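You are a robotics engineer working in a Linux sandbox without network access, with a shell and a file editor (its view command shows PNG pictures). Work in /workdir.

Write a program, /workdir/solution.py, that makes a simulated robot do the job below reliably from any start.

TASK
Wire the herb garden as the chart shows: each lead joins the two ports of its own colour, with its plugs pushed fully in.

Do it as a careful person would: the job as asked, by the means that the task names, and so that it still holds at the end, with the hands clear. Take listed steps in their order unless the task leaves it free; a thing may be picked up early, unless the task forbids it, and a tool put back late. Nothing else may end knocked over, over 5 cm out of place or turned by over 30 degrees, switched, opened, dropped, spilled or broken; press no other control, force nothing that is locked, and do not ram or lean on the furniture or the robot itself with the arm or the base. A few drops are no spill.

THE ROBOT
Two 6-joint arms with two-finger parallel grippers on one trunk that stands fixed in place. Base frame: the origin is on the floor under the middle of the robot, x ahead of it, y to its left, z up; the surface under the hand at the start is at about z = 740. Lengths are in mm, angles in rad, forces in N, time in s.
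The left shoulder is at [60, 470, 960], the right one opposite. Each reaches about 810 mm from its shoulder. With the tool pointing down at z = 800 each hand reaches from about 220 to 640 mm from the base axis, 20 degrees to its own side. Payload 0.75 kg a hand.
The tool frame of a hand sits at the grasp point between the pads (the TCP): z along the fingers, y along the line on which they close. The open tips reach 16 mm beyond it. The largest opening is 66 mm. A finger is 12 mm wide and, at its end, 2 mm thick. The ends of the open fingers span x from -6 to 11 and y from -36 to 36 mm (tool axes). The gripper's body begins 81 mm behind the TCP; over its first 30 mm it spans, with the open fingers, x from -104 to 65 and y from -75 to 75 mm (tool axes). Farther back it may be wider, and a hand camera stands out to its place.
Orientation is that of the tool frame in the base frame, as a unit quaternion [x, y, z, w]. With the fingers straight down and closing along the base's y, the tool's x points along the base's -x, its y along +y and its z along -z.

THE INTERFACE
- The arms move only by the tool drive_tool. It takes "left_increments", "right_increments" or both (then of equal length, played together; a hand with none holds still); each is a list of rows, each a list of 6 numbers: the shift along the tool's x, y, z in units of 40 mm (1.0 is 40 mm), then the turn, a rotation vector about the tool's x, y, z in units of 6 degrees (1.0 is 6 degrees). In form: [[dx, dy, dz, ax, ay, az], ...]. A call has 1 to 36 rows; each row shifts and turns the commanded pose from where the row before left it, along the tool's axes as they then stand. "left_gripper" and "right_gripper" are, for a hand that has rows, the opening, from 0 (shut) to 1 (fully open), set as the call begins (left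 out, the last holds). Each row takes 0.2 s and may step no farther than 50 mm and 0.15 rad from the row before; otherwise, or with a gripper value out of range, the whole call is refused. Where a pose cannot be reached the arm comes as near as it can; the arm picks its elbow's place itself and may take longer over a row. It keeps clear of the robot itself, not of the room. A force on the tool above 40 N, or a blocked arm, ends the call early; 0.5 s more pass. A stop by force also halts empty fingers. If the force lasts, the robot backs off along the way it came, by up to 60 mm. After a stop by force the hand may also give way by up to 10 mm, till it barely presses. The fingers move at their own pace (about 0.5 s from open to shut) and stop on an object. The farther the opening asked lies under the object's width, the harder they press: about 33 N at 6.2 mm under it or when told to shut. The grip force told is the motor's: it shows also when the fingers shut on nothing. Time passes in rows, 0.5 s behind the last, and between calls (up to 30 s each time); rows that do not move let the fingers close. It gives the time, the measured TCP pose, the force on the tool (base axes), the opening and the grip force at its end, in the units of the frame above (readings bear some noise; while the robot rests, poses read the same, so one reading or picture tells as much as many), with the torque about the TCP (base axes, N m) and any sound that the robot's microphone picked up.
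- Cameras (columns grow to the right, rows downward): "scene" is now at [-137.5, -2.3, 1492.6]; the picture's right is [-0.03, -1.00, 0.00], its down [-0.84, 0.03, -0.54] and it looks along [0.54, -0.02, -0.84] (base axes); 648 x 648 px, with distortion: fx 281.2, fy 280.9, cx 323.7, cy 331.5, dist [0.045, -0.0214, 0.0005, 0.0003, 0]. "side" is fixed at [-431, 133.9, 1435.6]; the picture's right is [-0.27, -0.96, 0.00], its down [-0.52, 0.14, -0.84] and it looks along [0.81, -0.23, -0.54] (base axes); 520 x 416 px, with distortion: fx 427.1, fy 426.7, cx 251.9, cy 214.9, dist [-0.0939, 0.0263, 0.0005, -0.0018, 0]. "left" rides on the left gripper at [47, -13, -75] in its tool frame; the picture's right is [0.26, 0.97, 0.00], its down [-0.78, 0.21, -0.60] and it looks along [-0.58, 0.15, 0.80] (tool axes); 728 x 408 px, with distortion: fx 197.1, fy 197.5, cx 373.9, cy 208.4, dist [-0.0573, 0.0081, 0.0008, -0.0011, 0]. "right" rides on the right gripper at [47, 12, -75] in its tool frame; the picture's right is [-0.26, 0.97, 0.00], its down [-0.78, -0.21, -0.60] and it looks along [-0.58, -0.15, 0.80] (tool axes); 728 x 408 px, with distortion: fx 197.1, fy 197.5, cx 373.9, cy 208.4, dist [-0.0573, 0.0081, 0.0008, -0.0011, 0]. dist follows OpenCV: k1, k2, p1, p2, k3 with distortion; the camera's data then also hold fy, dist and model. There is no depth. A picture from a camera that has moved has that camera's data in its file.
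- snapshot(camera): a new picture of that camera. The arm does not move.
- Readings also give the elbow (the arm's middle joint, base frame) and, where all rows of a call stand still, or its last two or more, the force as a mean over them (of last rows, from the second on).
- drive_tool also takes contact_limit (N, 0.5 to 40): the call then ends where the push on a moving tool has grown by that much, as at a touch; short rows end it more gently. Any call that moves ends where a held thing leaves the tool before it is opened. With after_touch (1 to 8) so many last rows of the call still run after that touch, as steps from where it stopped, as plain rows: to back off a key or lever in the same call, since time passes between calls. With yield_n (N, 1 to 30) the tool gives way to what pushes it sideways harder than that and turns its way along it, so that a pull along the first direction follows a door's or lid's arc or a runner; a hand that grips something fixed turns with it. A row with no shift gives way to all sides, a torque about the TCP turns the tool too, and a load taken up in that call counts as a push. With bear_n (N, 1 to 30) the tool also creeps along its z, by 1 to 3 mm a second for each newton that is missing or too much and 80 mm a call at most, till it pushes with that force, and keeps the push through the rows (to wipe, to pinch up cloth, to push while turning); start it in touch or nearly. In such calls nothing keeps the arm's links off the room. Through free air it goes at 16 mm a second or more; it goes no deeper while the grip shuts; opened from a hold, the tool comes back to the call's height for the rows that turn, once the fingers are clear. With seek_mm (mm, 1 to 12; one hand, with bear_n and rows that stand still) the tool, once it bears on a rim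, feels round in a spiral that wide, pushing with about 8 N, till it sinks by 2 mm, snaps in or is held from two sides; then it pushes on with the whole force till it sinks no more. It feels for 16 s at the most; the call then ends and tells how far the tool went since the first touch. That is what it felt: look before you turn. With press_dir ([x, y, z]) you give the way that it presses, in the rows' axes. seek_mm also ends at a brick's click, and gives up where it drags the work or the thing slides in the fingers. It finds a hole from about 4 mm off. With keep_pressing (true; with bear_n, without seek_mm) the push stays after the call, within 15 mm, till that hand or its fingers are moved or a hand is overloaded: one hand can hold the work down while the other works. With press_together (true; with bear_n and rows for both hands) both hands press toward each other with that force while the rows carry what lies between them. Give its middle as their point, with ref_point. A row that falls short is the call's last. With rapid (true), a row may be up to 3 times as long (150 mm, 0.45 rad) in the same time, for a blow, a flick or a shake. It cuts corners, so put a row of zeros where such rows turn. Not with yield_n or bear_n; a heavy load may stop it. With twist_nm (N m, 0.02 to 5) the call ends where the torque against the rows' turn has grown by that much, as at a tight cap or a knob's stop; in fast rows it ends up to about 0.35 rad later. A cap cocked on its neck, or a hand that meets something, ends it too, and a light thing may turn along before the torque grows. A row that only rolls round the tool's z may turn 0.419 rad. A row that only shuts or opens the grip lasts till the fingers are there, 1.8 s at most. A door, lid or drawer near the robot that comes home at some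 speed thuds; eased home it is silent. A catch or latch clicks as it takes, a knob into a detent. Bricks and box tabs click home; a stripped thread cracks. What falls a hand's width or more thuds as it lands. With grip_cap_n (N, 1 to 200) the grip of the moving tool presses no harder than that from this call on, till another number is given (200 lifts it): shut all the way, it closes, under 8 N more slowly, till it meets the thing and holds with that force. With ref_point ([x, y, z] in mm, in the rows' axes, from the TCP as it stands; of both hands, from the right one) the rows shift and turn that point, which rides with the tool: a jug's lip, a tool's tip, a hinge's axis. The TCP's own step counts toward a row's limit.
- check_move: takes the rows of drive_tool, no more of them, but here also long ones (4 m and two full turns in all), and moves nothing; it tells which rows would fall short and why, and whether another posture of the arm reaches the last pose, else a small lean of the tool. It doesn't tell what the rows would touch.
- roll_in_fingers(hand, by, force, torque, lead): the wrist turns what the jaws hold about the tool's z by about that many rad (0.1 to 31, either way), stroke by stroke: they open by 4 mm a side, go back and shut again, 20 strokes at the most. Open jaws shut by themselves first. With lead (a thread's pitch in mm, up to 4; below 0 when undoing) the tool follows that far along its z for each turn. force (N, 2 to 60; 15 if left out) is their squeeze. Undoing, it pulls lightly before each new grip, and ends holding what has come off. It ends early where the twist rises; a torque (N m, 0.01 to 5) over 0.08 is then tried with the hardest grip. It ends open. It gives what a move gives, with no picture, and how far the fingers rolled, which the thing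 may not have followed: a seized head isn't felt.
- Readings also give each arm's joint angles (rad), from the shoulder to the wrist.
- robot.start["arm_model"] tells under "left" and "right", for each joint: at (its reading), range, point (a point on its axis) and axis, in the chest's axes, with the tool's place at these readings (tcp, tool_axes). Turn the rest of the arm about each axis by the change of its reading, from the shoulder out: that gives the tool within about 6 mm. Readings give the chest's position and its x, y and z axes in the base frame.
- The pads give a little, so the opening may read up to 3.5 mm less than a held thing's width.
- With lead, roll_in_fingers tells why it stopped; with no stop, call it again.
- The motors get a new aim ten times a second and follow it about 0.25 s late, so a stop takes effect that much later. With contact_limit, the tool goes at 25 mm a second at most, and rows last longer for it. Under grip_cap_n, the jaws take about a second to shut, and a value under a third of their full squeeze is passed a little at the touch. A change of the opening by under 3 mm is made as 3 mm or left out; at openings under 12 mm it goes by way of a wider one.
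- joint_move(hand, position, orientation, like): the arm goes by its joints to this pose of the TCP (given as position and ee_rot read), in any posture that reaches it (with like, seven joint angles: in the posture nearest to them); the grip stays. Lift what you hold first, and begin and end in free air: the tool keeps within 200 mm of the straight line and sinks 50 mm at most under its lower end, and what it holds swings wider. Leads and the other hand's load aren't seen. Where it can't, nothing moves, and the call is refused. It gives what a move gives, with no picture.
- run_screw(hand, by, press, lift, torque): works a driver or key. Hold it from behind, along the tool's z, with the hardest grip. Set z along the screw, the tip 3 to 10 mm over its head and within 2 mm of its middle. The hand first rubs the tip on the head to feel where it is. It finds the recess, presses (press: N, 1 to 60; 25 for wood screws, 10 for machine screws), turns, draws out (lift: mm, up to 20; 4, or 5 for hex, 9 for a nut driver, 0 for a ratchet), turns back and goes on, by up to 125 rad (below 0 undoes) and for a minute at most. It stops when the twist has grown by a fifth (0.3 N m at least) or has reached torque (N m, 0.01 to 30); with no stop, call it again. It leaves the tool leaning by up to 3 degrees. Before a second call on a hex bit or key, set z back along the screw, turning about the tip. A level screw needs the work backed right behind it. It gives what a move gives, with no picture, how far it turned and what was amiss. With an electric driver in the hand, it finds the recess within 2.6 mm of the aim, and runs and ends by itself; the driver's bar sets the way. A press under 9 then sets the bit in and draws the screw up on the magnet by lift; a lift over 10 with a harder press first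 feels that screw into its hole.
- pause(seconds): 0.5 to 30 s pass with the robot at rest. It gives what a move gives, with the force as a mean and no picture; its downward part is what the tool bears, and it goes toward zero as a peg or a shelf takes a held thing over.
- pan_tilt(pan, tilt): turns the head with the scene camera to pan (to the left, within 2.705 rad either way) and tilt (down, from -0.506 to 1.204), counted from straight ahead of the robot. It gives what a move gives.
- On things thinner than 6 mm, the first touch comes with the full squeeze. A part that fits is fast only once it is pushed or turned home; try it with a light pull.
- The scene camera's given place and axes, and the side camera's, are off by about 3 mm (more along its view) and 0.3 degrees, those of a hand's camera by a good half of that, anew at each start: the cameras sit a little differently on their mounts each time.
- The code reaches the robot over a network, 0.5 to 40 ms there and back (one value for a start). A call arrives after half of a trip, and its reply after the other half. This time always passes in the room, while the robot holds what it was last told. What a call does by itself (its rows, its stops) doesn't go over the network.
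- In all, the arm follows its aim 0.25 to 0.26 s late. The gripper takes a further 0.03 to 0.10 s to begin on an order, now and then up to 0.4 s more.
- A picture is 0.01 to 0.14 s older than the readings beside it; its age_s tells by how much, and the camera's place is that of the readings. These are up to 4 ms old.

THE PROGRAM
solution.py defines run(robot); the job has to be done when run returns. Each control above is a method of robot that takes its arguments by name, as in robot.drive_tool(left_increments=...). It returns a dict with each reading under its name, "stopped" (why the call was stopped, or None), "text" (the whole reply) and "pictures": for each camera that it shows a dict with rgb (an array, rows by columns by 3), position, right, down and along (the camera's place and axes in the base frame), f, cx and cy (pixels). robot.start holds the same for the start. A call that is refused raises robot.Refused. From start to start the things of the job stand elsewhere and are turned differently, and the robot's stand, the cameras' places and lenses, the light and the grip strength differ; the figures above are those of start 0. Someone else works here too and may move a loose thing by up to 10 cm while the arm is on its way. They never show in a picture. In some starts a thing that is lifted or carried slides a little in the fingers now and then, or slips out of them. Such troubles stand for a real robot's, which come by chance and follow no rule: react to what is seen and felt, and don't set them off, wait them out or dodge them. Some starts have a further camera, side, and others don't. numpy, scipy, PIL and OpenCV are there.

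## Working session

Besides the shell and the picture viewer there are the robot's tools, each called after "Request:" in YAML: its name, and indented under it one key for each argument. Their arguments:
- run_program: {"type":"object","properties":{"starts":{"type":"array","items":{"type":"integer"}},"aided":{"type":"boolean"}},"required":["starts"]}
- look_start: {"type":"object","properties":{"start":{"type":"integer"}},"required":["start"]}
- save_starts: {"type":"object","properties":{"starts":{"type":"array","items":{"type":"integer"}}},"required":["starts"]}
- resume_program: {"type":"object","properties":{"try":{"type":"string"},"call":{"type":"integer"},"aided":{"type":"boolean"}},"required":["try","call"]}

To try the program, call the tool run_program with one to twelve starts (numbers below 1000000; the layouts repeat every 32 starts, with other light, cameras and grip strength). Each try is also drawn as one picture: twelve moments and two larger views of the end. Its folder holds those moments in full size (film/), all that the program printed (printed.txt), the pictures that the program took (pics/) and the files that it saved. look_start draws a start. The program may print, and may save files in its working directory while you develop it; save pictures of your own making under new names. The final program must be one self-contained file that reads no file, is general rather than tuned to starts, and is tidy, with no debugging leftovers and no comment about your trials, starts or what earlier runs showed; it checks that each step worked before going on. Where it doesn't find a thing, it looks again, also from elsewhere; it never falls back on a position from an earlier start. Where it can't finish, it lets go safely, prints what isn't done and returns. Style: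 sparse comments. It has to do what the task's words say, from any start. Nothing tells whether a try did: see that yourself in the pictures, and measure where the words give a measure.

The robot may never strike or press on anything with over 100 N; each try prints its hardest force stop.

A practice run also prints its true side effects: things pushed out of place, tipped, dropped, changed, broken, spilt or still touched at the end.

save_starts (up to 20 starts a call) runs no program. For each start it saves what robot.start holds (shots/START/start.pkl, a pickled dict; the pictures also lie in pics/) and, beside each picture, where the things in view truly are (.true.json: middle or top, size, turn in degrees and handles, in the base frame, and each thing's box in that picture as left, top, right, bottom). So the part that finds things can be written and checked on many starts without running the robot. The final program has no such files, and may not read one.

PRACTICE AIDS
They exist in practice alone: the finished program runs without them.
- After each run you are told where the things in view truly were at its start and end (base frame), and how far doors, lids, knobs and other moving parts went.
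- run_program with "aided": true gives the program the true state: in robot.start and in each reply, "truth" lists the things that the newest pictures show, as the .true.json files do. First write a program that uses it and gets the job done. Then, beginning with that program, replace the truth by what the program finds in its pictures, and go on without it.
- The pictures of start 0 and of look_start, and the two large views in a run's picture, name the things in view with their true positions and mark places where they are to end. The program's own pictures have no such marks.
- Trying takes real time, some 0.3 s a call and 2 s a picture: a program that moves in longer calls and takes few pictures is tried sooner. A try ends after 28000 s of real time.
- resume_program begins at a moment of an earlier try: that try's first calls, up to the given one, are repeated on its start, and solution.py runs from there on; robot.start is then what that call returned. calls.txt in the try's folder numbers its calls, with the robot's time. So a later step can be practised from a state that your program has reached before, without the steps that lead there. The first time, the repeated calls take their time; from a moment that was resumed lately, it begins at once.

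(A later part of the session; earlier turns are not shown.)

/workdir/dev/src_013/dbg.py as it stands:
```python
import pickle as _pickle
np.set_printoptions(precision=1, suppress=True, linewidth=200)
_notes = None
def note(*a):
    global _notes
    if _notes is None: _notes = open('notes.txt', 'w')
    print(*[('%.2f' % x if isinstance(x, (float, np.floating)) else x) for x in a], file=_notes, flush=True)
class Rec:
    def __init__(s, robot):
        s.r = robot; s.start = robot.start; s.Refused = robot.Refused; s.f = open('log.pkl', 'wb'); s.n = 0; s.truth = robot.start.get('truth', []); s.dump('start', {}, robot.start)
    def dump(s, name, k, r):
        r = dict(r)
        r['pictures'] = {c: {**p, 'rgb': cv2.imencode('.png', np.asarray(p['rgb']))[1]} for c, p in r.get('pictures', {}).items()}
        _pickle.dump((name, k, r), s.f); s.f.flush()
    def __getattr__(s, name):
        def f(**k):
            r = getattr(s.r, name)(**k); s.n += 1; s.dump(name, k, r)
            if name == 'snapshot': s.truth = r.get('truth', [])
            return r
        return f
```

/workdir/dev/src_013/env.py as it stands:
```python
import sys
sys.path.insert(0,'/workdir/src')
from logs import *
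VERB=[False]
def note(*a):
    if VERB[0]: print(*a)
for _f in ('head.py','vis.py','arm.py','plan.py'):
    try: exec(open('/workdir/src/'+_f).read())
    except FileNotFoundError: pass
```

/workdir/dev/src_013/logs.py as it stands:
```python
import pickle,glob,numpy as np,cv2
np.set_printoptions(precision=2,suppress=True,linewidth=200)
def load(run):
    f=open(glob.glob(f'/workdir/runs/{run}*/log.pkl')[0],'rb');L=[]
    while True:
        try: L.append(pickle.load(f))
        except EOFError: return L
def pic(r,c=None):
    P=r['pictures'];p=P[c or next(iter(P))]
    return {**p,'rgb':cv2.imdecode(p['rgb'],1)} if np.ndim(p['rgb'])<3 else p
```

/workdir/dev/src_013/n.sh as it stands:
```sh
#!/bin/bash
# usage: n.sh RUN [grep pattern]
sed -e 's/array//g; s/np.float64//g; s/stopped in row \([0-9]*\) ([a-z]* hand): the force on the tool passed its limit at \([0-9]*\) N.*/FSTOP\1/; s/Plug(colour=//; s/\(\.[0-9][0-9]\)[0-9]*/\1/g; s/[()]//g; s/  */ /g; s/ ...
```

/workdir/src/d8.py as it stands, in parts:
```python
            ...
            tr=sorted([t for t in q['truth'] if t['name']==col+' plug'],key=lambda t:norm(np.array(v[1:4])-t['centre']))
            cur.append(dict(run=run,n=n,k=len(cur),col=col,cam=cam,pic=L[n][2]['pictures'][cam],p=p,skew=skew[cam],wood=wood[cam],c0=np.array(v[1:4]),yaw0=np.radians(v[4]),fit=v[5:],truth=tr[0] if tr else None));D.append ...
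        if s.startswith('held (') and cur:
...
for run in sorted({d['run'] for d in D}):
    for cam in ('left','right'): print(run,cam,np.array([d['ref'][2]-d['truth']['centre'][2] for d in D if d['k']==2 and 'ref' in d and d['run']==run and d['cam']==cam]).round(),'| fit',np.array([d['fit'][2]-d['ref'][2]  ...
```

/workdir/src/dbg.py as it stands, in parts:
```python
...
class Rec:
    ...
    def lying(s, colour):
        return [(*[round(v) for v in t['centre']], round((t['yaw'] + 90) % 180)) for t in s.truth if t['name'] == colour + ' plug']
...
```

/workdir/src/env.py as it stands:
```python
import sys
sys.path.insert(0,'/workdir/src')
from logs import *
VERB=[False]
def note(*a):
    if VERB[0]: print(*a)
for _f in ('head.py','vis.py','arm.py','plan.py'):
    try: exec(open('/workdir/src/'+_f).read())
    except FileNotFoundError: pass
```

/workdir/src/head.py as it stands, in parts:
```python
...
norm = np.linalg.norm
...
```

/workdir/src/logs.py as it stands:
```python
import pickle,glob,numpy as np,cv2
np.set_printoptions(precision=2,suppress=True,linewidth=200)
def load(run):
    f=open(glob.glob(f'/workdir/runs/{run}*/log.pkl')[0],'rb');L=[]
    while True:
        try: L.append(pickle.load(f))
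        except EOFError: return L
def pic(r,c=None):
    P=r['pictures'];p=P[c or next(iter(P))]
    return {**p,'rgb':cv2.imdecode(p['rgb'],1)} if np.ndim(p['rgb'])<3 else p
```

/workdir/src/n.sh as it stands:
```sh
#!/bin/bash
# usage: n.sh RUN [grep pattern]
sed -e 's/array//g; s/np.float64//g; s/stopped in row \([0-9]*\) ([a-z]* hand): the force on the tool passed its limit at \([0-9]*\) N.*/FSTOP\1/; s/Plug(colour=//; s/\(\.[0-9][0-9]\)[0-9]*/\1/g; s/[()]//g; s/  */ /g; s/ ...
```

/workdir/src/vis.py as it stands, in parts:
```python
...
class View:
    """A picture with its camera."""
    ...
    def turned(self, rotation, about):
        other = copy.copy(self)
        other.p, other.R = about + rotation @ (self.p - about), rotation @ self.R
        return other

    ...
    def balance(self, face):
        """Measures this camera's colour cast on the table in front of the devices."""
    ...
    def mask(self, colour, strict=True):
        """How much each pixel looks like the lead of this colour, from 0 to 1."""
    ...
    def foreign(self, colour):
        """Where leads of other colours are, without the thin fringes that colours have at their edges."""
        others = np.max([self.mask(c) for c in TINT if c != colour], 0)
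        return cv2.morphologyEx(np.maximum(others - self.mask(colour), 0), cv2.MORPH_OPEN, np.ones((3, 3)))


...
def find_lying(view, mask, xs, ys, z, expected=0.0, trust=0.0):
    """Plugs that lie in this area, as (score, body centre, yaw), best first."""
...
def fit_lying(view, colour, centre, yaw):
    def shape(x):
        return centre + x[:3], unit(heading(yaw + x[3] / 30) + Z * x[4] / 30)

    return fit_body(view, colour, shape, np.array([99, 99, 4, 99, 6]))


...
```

```bash
cd /workdir/src; cat > q3.py <<'E'
from env import *
import sys
L=load(sys.argv[1]);col=sys.argv[2];face=float(sys.argv[3]);ims=[]
for n in sys.argv[4:]:
    name,k,r=L[int(n)];cam=k['camera']
    first=next(x for x in L if x[0]=='snapshot' and x[1]['camera']==cam)
    wood=View(pic(first[2])).balance(face);v=View(pic(r),wood)
    m=np.dstack([v.mask(col),v.foreign(col),v.mask(col)*0])*255
    im=np.hstack([v.rgb[::-1,::-1,::-1][60:300,230:500],m[::-1,::-1][60:300,230:500]])
    ims.append(cv2.resize(np.uint8(im),None,fx=2,fy=2));print(wood,View(pic(r)).balance(face))
cv2.imwrite('/workdir/dev/v.png',np.vstack(ims))
E
python3 q3.py 019_start4 orange 510 314 516; for s in 3 4 5 6; do W=200 ./n.sh 019_start$s 'PLUG|MOVE|fingers|touch|shut|held [^f]' | awk '/PLUG|MOVE/{printf "\n%s %s",$1,$2;n=0} /fingers/{printf " bl %d at %s %s %s cov %d dip %d",$3,$5,$6,$7,$9,$11} /touch/{printf " t%s",$4} /shut/{printf " pri %s %s",$3,$5} /held/{n++; if(n<=2)printf " | %s %s %s",$2,$4,$5}' | grep bl; done | tr -d '[],'
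```

```text
(0.13944697+0.28323364j) (0.08315396+0.13955712j)
(0.13944697+0.28323364j) (0.08182716+0.13255358j)
PLUG 'red' bl 0 at 0 12.50 12.50 cov 0 dip 0 t0.1 pri -0.7 18.3 | -0.1 15.4 29.5 | 0.1 16.5 28.7
PLUG 'red' bl 0 at 0 12.50 12.50 cov 0 dip 1 t-2.4 pri -0.2 21.7 | None 440 -263 | None 509 -59
PLUG 'green' bl 79 at 10 9.50 12.50 cov 0 dip 2 t-1.8 pri 9.1 15.1 | 7.5 17.4 24.5 | 7.6 17.5 24.2
PLUG 'green' bl 16 at 10 12.50 12.50 cov 0 dip -1 t-3.5 pri 12.5 16.8 | 15.8  12.5 | 16.5 10.3 29.8
PLUG 'blue' bl 0 at 0 12.50 12.50 cov 0 dip -2 t-2.5 pri 4.4 21.8 | 5.5  16.4 | 5.6 17.1 36.2
PLUG 'blue' bl 0 at 0 12.50 12.50 cov 0 dip -1 t-2.3 pri 1.6 20.7 | 1.9 18.  | 1.9  18.4
PLUG 'orange' bl 0 at 0 12.50 12.50 cov 0 dip -2 t-0.5 pri 0.8 18.9 | 0.6 18.7 24.5 | -0.1 19.3 22.5
PLUG 'orange' bl 0 at 0 12.50 12.50 cov 0 dip -1 t-3.6 pri 1.5 22. | 0.6 20.4 28.5 | 0.1  21.4
PLUG 'yellow' bl 48 at 10 9.50 12.50 cov 0 dip 1 t-1.3 pri 9.4 14.6 | 9.7  12.7 | 9.6 14.2 33.5
MOVE 'yellow' bl 7 at 0 9.50 12.50 cov 0 dip 3 t-0.6 pri 5.1 15.
MOVE 'yellow' bl 16 at 0 12.50 12.50 cov 0 dip 11 t0.9 pri 2.9 12.4
PLUG 'yellow' bl 0 at 0 12.50 12.50 cov 0 dip 8 t5.2 t6. pri -2.1 13.7 | -0.4 13.3 23.5 | -0.6 13.9 23.2
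PLUG 'yellow' bl 30 at 0 9.50 12.50 cov 0 dip 1 t-0.9 pri -0.9 19.3 | -1.5 19.5 27.5 | -2.1 21.3 26.2
PLUG 'yellow' bl 57 at 3 12.50 9.50 cov 0 dip 1 t-0.8 pri 5.6 20.3 | None 380 -173 | 6.9 15.1 37.5
PLUG 'red' bl 0 at 0 12.50 12.50 cov 0 dip 7 t-3. pri 0.9 20.1 | 0.5 17.9 30.5 | 0.8 16.2 30.8
PLUG 'red' bl 0 at 0 12.50 12.50 cov 0 dip -2 t-3.3 pri 1. 22.7 | 1.7 19.8 35.0 | 1.5 19.4 34.5
PLUG 'green' bl 43 at -2 12.50 9.50 cov 0 dip -2 t-6. pri 1.3 25.4 | 0.9 24.7 26.0 | 2. -1. 
PLUG 'blue' bl 0 at 0 12.50 12.50 cov 0 dip 0 t-2.7 pri -0.2 21.1 | -0.2 19.2 28.5 | 0.6 17.1 28.8
PLUG 'green' bl 102 at 6 9.50 12.50 cov 0 dip 1 t-0.4 pri 6.5 15.7 | 4.7 18.4 46.5 | 8.2 15.8 29.3
PLUG 'blue' bl 0 at 0 12.50 12.50 cov 0 dip 0 t-0.9 pri 3.6 19.2 | 3.5 16.4 31.0 | 3.3 17.1 29.0
PLUG 'orange' bl 0 at 0 12.50 12.50 cov 0 dip 4 t-0.7 pri 0.7 19.1 | -0.6 18.8 30.5 | -0.8 19.5 27.8
PLUG 'orange' bl 0 at 0 12.50 12.50 cov 0 dip 1 t-0.9 pri 2.6 19.2 | 2.3 18.8 30.0 | 1.6 19.6 28.5
PLUG 'red' bl 0 at 0 12.50 12.50 cov 0 dip -1 t-1.3 pri -0.2 21.8 | 0.6 17.6 30.0 | 0.9  16.5
PLUG 'yellow' bl 56 at 10 9.50 12.50 cov 0 dip 5 t0.5 pri 8.9 12.8 | 8.2 13.1 27.0 | 7.9 14.3 24.0
PLUG 'red' bl 0 at 0 12.50 12.50 cov 0 dip 0 t-0.5 pri -1.5 19.8 | -2.1 20.2 35.0 | -2. -0.3 19.2
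PLUG 'green' bl 0 at 0 12.50 12.50 cov 0 dip -1 t-0.9 pri 0.4 19.2 | 0.8 15.9 28.5 | 1.2 15.9 28.2
PLUG 'green' bl 62 at -2 9.50 12.50 cov 0 dip 6 t2.6 pri 0. 15.6 | 0.9 15.3 30.0 | 0.8 14.7 29.5
MOVE 'blue' bl 0 at 0 12.50 12.50 cov 0 dip 4 t-1.3 t-0. pri 4.9 17.
PLUG 'blue' bl 0 at 0 12.50 12.50 cov 0 dip -1 t-1.2 pri 0.8 19.6 | 0.7 17.7 28.5 | 1.8  15.5
PLUG 'orange' bl 0 at 0 12.50 12.50 cov 0 dip 0 t-0.7 pri -1.8 19. | -2.3 19.7 27.0 | -1.8 17.3 28.5
PLUG 'blue' bl 81 at -2 9.50 12.50 cov 0 dip -4 t4.1 pri -4.2 15.3 | -4.1 14.3 26.5 | -5.9 17.2 22.7
PLUG 'yellow' bl 9 at 6 12.50 12.50 cov 0 dip 1 t-3.4 t0. pri 11.3 19.7
MOVE 'yellow' bl 44 at -2 9.50 12.50 cov 6 dip 4 t0.6 pri 3.1 14.3
PLUG 'yellow' bl 56 at 10 9.50 12.50 cov 0 dip 0 t1.2 pri 12.5 12.1 | 6.7 13.1 29.0 | 7.3 12.7 30.0
MOVE 'red' bl 6 at 0 11.00 11.00 cov 0 dip 3 t1.4 t3.3 pri 3.7 14.7
MOVE 'red' bl 6 at 0 11.00 11.00 cov 0 dip 1 t-1.9 t-0.7 pri 2.5 20.4
PLUG 'green' bl 0 at 0 12.50 12.50 cov 20 dip 0 t0.1 pri -0.2 20.4 | 0.2  19.4 | -0.2 20. 
PLUG 'green' bl 72 at 10 9.50 12.50 cov 0 dip -1 t-3.2 pri 13.4 16.5 | 12.6 14.7 28.5 | 12.6  14.2
PLUG 'red' bl 0 at 0 12.50 12.50 cov 0 dip -1 t-2.6 pri 0.8 21. | 1.2 16.5 30.5 | 2. -0.1 13.8
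MOVE 'yellow' bl 0 at 0 12.50 12.50 cov 0 dip 4 t3.1 t4.6 pri 2.2 12.5
PLUG 'yellow' bl 8 at 0 12.50 9.50 cov 5 dip -1 t2.4 pri -1.6 15.2 | -1.9 13.8 22.0 | None 459 115
PLUG 'yellow' bl 0 at 0 12.50 12.50 cov 0 dip 4 t0.6 pri -0.5 17.8 | -1.4 17.9 31.0 | -2.3 18.3 30.0
PLUG 'red' bl 104 at 10 12.50 12.50 cov 83 dip 6 t-0.4 pri 9.1 13.8 | 12. -2.  | 12.5 10.8 30.2
PLUG 'blue' bl 0 at 0 12.50 12.50 cov 0 dip -1 t-3.5 pri 0.8 21.9 | 1.2 18.7 30.5 | 1.8 16.8 31.8
PLUG 'blue' bl 40 at 0 12.50 12.50 cov 0 dip 0 t-1.7 pri 2. 21.1 | 6.6 13.1 36.5 | 7. -1.9 12.9
MOVE 'red' bl 56 at 10 12.50 9.50 cov 0 dip 11 t2.6 pri 15.3 18.7
PLUG 'red' bl 24 at 10 12.50 9.50 cov 0 dip 9 t0.6 pri 7.6 12.7 | 12.7 9.4 29.5 | 13.3 7.9 31.2
PLUG 'red' bl 0 at 0 12.50 12.50 cov 0 dip -3 t-1.8 pri 3.8 20.2 | 4. -2.1 16.7 | 3.6 17.2 25.7
```

View /workdir/dev/v.png

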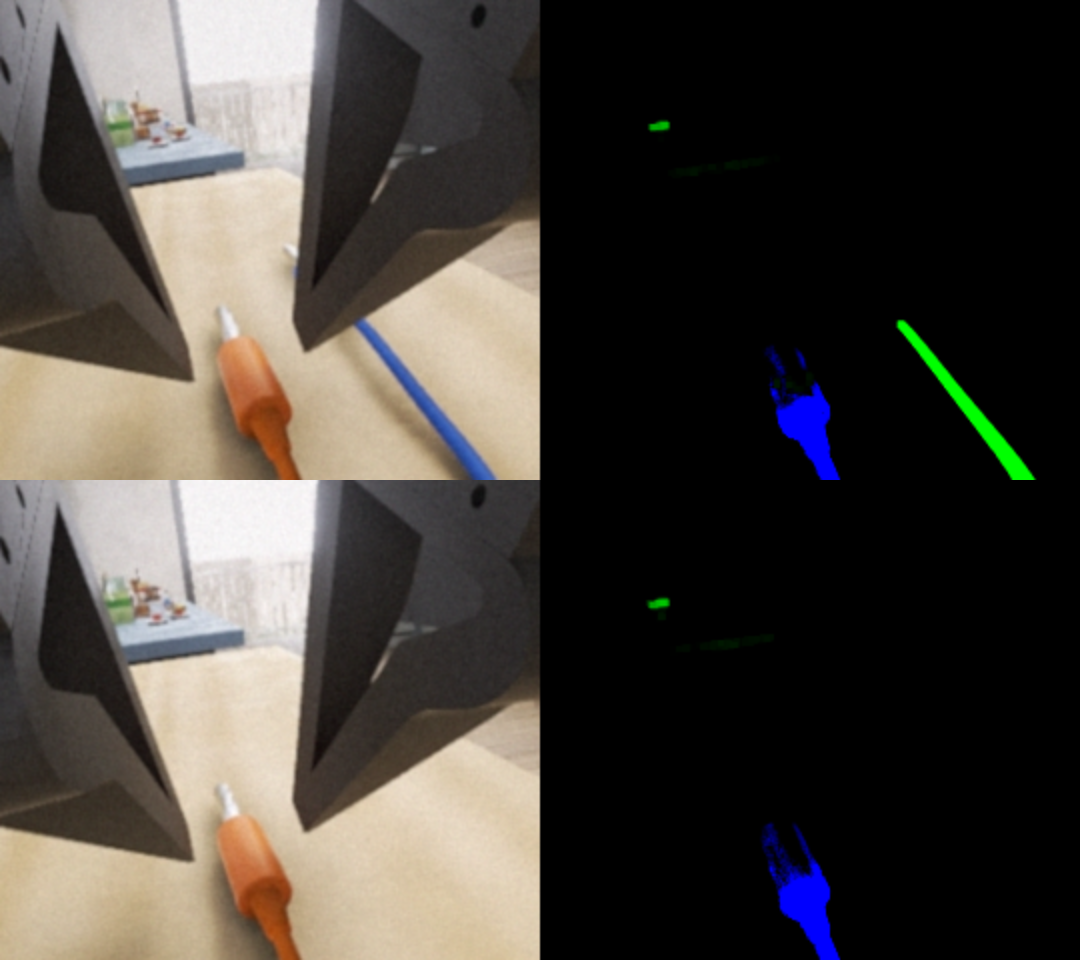

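```bash
cd /workdir/src; sed -i "s/'ref' in d and d\['run'\]==run/'ref' in d and d['run']==run/; /^for run in sorted/,\$d" d8.py; sed -i "s/wood=wood\[cam\],/wood=wood[cam],face=face,/" d8.py d1.py; sed -i "s/list(map(float,re.findall(r'-?\[\\\\d.\]+',s)\[:4\]))/list(map(float,re.findall(r'-?[\\\\d.]+',s)[:4]))/" d1.py; python3 d8.py; python3 d1.py | cut -c1-40
cat > d11.py <<'E'
from env import *
D=pickle.load(open('/workdir/dev/lying.pkl','rb'))
class Both(View):
    pass
res={}
for d in D:
    P={**d['pic'],'rgb':cv2.imdecode(d['pic']['rgb'],1)}
    if d['truth'] is None or norm(d['truth']['centre']-d['c0'])>45: continue
    a=View(P,d['wood']).turned(d['skew'],d['p']);b=View(P,d['wood']).turned(d['skew'],d['p']);b.balance(d['face'])
    c=View(P,(a.wood+b.wood)/2).turned(d['skew'],d['p'])
    g=np.arange(-18,18.1,1.5)
    for name,v in zip('abc',(a,b,c)):
        f=find_lying(v,v.mask(d['col']),d['c0'][0]+g,d['c0'][1]+g,d['c0'][2],d['yaw0'],0.3)
        fit=fit_lying(v,d['col'],f[0][1],f[0][2]) if f else None
        res.setdefault((name,d['col']),[]).append((f[0][0] if f else 0,fit[2] if fit else 0,abs(b.wood-a.wood)))
for k in sorted(res,key=lambda k:k[::-1]):
    E=np.array(res[k]);print(k,len(E),'score',np.percentile(E[:,0],[0,5,50]),'share',np.percentile(E[:,1],[0,2,5,16,50]),(E[:,1]<0.33).sum(),E[:,2].max().round(2))
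E
time python3 d11.py
```

```text
523
341 {'name': 'yellow plug', 'centre': [3
('a', 'blue') 82 score [1.06 1.24 1.3 ] share [0.55 0.62 0.7  0.81 0.89] 0 0.15
('b', 'blue') 82 score [0.95 1.07 1.3 ] share [0.33 0.55 0.66 0.77 0.86] 1 0.15
('c', 'blue') 82 score [1.09 1.18 1.3 ] share [0.55 0.57 0.69 0.8  0.88] 0 0.15
('a', 'green') 87 score [1.04 1.13 1.3 ] share [0.41 0.41 0.43 0.53 0.84] 0 0.17
('b', 'green') 87 score [1.04 1.14 1.3 ] share [0.39 0.42 0.44 0.54 0.84] 0 0.17
('c', 'green') 87 score [1.04 1.14 1.3 ] share [0.39 0.4  0.44 0.54 0.84] 0 0.17
('a', 'orange') 101 score [0.83 0.9  1.27] share [0.17 0.2  0.39 0.69 0.84] 4 0.17
('b', 'orange') 101 score [0.9  1.09 1.29] share [0.17 0.55 0.59 0.75 0.86] 1 0.17
('c', 'orange') 101 score [0.87 0.96 1.27] share [0.14 0.52 0.56 0.72 0.84] 1 0.17
('a', 'red') 105 score [0.7  0.96 1.3 ] share [0.34 0.49 0.57 0.81 0.89] 0 0.14
('b', 'red') 105 score [0.66 0.96 1.3 ] share [0.34 0.5  0.56 0.8  0.89] 0 0.14
('c', 'red') 105 score [0.68 0.96 1.3 ] share [0.34 0.49 0.57 0.81 0.89] 0 0.14
('a', 'yellow') 132 score [0.93 1.12 1.3 ] share [0.34 0.48 0.58 0.67 0.84] 0 0.14
('b', 'yellow') 132 score [1.02 1.18 1.3 ] share [0.42 0.48 0.57 0.7  0.84] 0 0.14
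('c', 'yellow') 132 score [0.99 1.15 1.3 ] share [0.39 0.44 0.56 0.69 0.84] 0 0.14
real	2m7.952s
user	2m6.383s
sys	0m1.703s
```

```bash
cd /workdir/src; for s in 3 4 5 6; do W=200 ./n.sh 019_start$s 'PLUG|push F|RESULT' | tr -d '[],' | awk '/PLUG/{for(i=1;i<=NF;i++) if($i=="left"||$i=="right") h=substr($i,1,1) " " $(i+5) " r" $(i+3); n=0} /push/{n++; if(n==1)a=$9" "$10; b=$9" "$10} /RESULT/{if(n)printf "%s: %s > %s n%d;  ",h,a,b,n; n=0}'; echo; done
```

```text
l 250. r0.: -1.5 -1.3 > -1.4 -3.9 n13;  r -58. r18.: 0.7 0. > 2.8 -4.6 n9;  r -290. r0.: 0.7 -0.8 > 1.4 -1.6 n8;  r -184. r0.: 0.3 -1.6 > 0.8 -0.4 n16;  r -184. r0.: -0.1 -1.4 > -0.1 -2.7 n4;  r -98. r12.: 0.1 -0.1 > 1.5 -3.4 n10;  r -380. r-12.: 2. -0.7 > 2.7 -2.8 n8;  r -478. r18.: -1. 1.4 > -0.9 -0.4 n9;  r -140. r6.: 1.7 -1.6 > 2.3 -3. n12;  r -16. r18.: 1.3 -0.8 > 2.8 -2.4 n7;  l 116. r-12.: 0.4 1.6 > 0.6 0.3 n10;  
l 170. r0.: -0.3 0.2 > -1.2 -1.1 n11;  l 36. r-18.: 1.4 2.3 > 10.9 9.6 n7;  l 36. r-18.: 1.2 0.8 > 1.6 2.9 n6;  l 304. r6.: 0.1 2.8 > -0.1 3.3 n10;  r -4. r18.: -1.1 -0.7 > -0.2 -1.9 n9;  r -236. r0.: -0.6 -1.3 > -0.7 -2.2 n13;  r -326. r-6.: 0.1 1.3 > 0. -1.1 n9;  r -130. r0.: -0.9 -0.4 > -0.8 -0. n17;  r -130. r0.: -0.3 -0.3 > -0.7 -0.9 n4;  r -48. r18.: -0.8 0.7 > 0. -2.5 n9;  r -428. r-12.: -0.6 1.2 > -1.2 -0.9 n9;  r -88. r6.: -1.4 -0.9 > -1. -3.7 n9;  
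l 304. r6.: -0.2 3.2 > -0.8 6.1 n11;  l 168. r0.: 0.2 2.4 > 0.6 1.6 n9;  r -6. r18.: -0.4 1.4 > 0.6 -0.2 n8;  r -238. r0.: 1.1 1.1 > 0.8 0.1 n8;  r -130. r0.: 0.1 1.2 > 0.4 -0.9 n9;  r -328. r-6.: 0.5 0.1 > 0.2 -1.6 n8;  r -430. r-12.: -0.1 0.6 > -0.8 -1.8 n10;  r -46. r18.: 0.9 0.1 > 1.9 -0.8 n12;  l 38. r-18.: 0.1 -0.1 > -0.3 -1.4 n6;  
r -286. r0.: 0.4 -0.5 > 0.6 -4.8 n9;  r -182. r0.: 0.3 -1.7 > 0.3 -2.1 n16;  r -182. r0.: -0.5 -1.2 > -0.3 -2.9 n7;  l 252. r0.: -0.8 3.9 > -1.3 4. n11;  l 118. r0.: 0. 2.7 > -0.8 0.9 n8;  r -14. r18.: 0.1 -0.4 > 1.7 -2.1 n8;  r -376. r-12.: 0.6 0.3 > 0.6 -1.7 n9;  r -98. r0.: -0.5 -0.4 > 0.2 -2.4 n17;  r -98. r0.: 0.4 -0.2 > 0.5 0.8 n16;  r -98. r0.: 0.3 0.5 > 0.7 1.7 n15;  r -98. r0.: -0.2 -0.4 > -0.3 -1.7 n14;  r -54. r18.: 2.9 -4.7 > 3.1 -8.7 n14;  r -54. r18.: -0.6 0.3 > 0.8 -0.8 n20;  r -54. r18.: -0.1 -0.3 > 0.6 -2.1 n16;  r -54. r18.: 0.6 -0.9 > 0.7 -5.5 n19;  r -54. r18.: -0.1 -0.6 > 2.3 -12.4 n14;  r -54. r18.: 0.2 -0.9 > 0.6 -6.2 n15;  r -54. r18.: 0.1 -1.2 > 1.8 -5.9 n15;  r -54. r18.: 0.2 -1.6 > 0.7 -5.6 n19;  
```

```bash
cd /workdir; ls runs | tail -5; wc -l src/*.py; cat src/head.py; cat src/mk; cat src/dbg.py
```

```text
017_start7
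019_start3
019_start4
019_start5
019_start6
    22 src/a1.py
     8 src/a10.py
    27 src/a11.py
     9 src/a12.py
     8 src/a13.py
    16 src/a14.py
    16 src/a15.py
     8 src/a2.py
    16 src/a3.py
    13 src/a4.py
    36 src/a5.py
    13 src/a6.py
    20 src/a7.py
    23 src/a8.py
    35 src/a9.py
   197 src/arm.py
     7 src/build.py
    26 src/d1.py
    17 src/d10.py
    17 src/d11.py
     8 src/d2.py
    11 src/d3.py
    32 src/d4.py
    16 src/d5.py
    39 src/d6.py
    36 src/d7.py
    30 src/d8.py
    21 src/d9.py
    25 src/dbg.py
     9 src/env.py
    48 src/head.py
   534 src/job.py
   424 src/job_017.py
    10 src/logs.py
    16 src/p1.py
     6 src/p2.py
     7 src/p3.py
    21 src/p4.py
    21 src/p5.py
    17 src/p6.py
   229 src/plan.py
   209 src/plan_017.py
    11 src/q1.py
     9 src/q2.py
    11 src/q3.py
    18 src/t1.py
     7 src/t2.py
    17 src/t3.py
    21 src/t4.py
    22 src/t5.py
     8 src/t6.py
    16 src/t7.py
    36 src/t8.py
    19 src/t9.py
    14 src/v.py
   422 src/vis.py
   375 src/vis_017.py
    28 src/x1.py
    21 src/x2.py
  3358 total
"""Wires the herb garden: each lead goes between the two ports of its own colour.

Lengths are in mm. The devices stand in a row along y with their ports facing the robot.
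"""
import copy
import itertools
from dataclasses import dataclass, replace

import cv2
import numpy as np
from scipy import ndimage
from scipy.optimize import least_squares, linear_sum_assignment
from scipy.spatial.transform import Rotation

TABLE_Z = 740.0
PORT_Z = TABLE_Z + 42
RING_R = 10.4
BODY_R, BODY_HALF, PIN_LENGTH = 7.0, 14.0, 30.0
TIP = BODY_HALF + PIN_LENGTH
X, Y, Z = np.eye(3)
norm = np.linalg.norm


def unit(v):
    return v / norm(v, axis=-1, keepdims=True)


def turn(vector):
    return cv2.Rodrigues(np.asarray(vector, float))[0]


def turn_vector(R):
    return Rotation.from_matrix(R).as_rotvec()


def heading(yaw):
    return np.stack([np.cos(yaw), np.sin(yaw), 0 * yaw], -1)


def orient(yaw, tilt, roll=0.0):
    """Tool axes for a level plug pointing along yaw: the fingers lean by tilt toward
    its pin and are rolled round it."""
    return turn(Z * yaw) @ turn(X * roll) @ turn(Y * (np.pi - tilt))


def grid(xs, ys, zs):
    return np.stack(np.broadcast_arrays(xs, ys, zs), -1).astype(float)

cd /workdir/src; python3 build.py head.py vis.py arm.py plan.py job.py "$@"; python3 -m py_compile ../solution.py
import pickle as _pickle
np.set_printoptions(precision=1, suppress=True, linewidth=200)
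LIMIT = 1900
_notes = None
def note(*a):
    global _notes
    if _notes is None: _notes = open('notes.txt', 'w')
    print(*[('%.2f' % x if isinstance(x, (float, np.floating)) else x) for x in a], file=_notes, flush=True)
class Rec:
    def __init__(s, robot):
        s.r = robot; s.start = robot.start; s.Refused = robot.Refused; s.f = open('log.pkl', 'wb'); s.n = 0; s.time = 0; s.truth = robot.start.get('truth', []); s.dump('start', {}, robot.start)
    def dump(s, name, k, r):
        r = dict(r)
        r['pictures'] = {c: {**p, 'rgb': cv2.imencode('.png', np.asarray(p['rgb']))[1]} for c, p in r.get('pictures', {}).items()}
        _pickle.dump((name, k, r), s.f); s.f.flush()
    def near(s, colour, arm):
        return [(*[round(v) for v in t['centre']], round(t['yaw'] % 180), round(t['tilt'])) for t in s.truth if t['name'] == colour + ' plug' and norm(arm.p - t['centre']) < 75]
    def lying(s, colour):
        return [(*[round(v) for v in t['centre']], round((t['yaw'] + 90) % 180)) for t in s.truth if t['name'] == colour + ' plug']
    def __getattr__(s, name):
        def f(**k):
            r = getattr(s.r, name)(**k); s.n += 1; s.dump(name, k, r)
            s.truth = r.get('truth', s.truth); s.time = r.get('time', s.time)
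            return r
        return f
```

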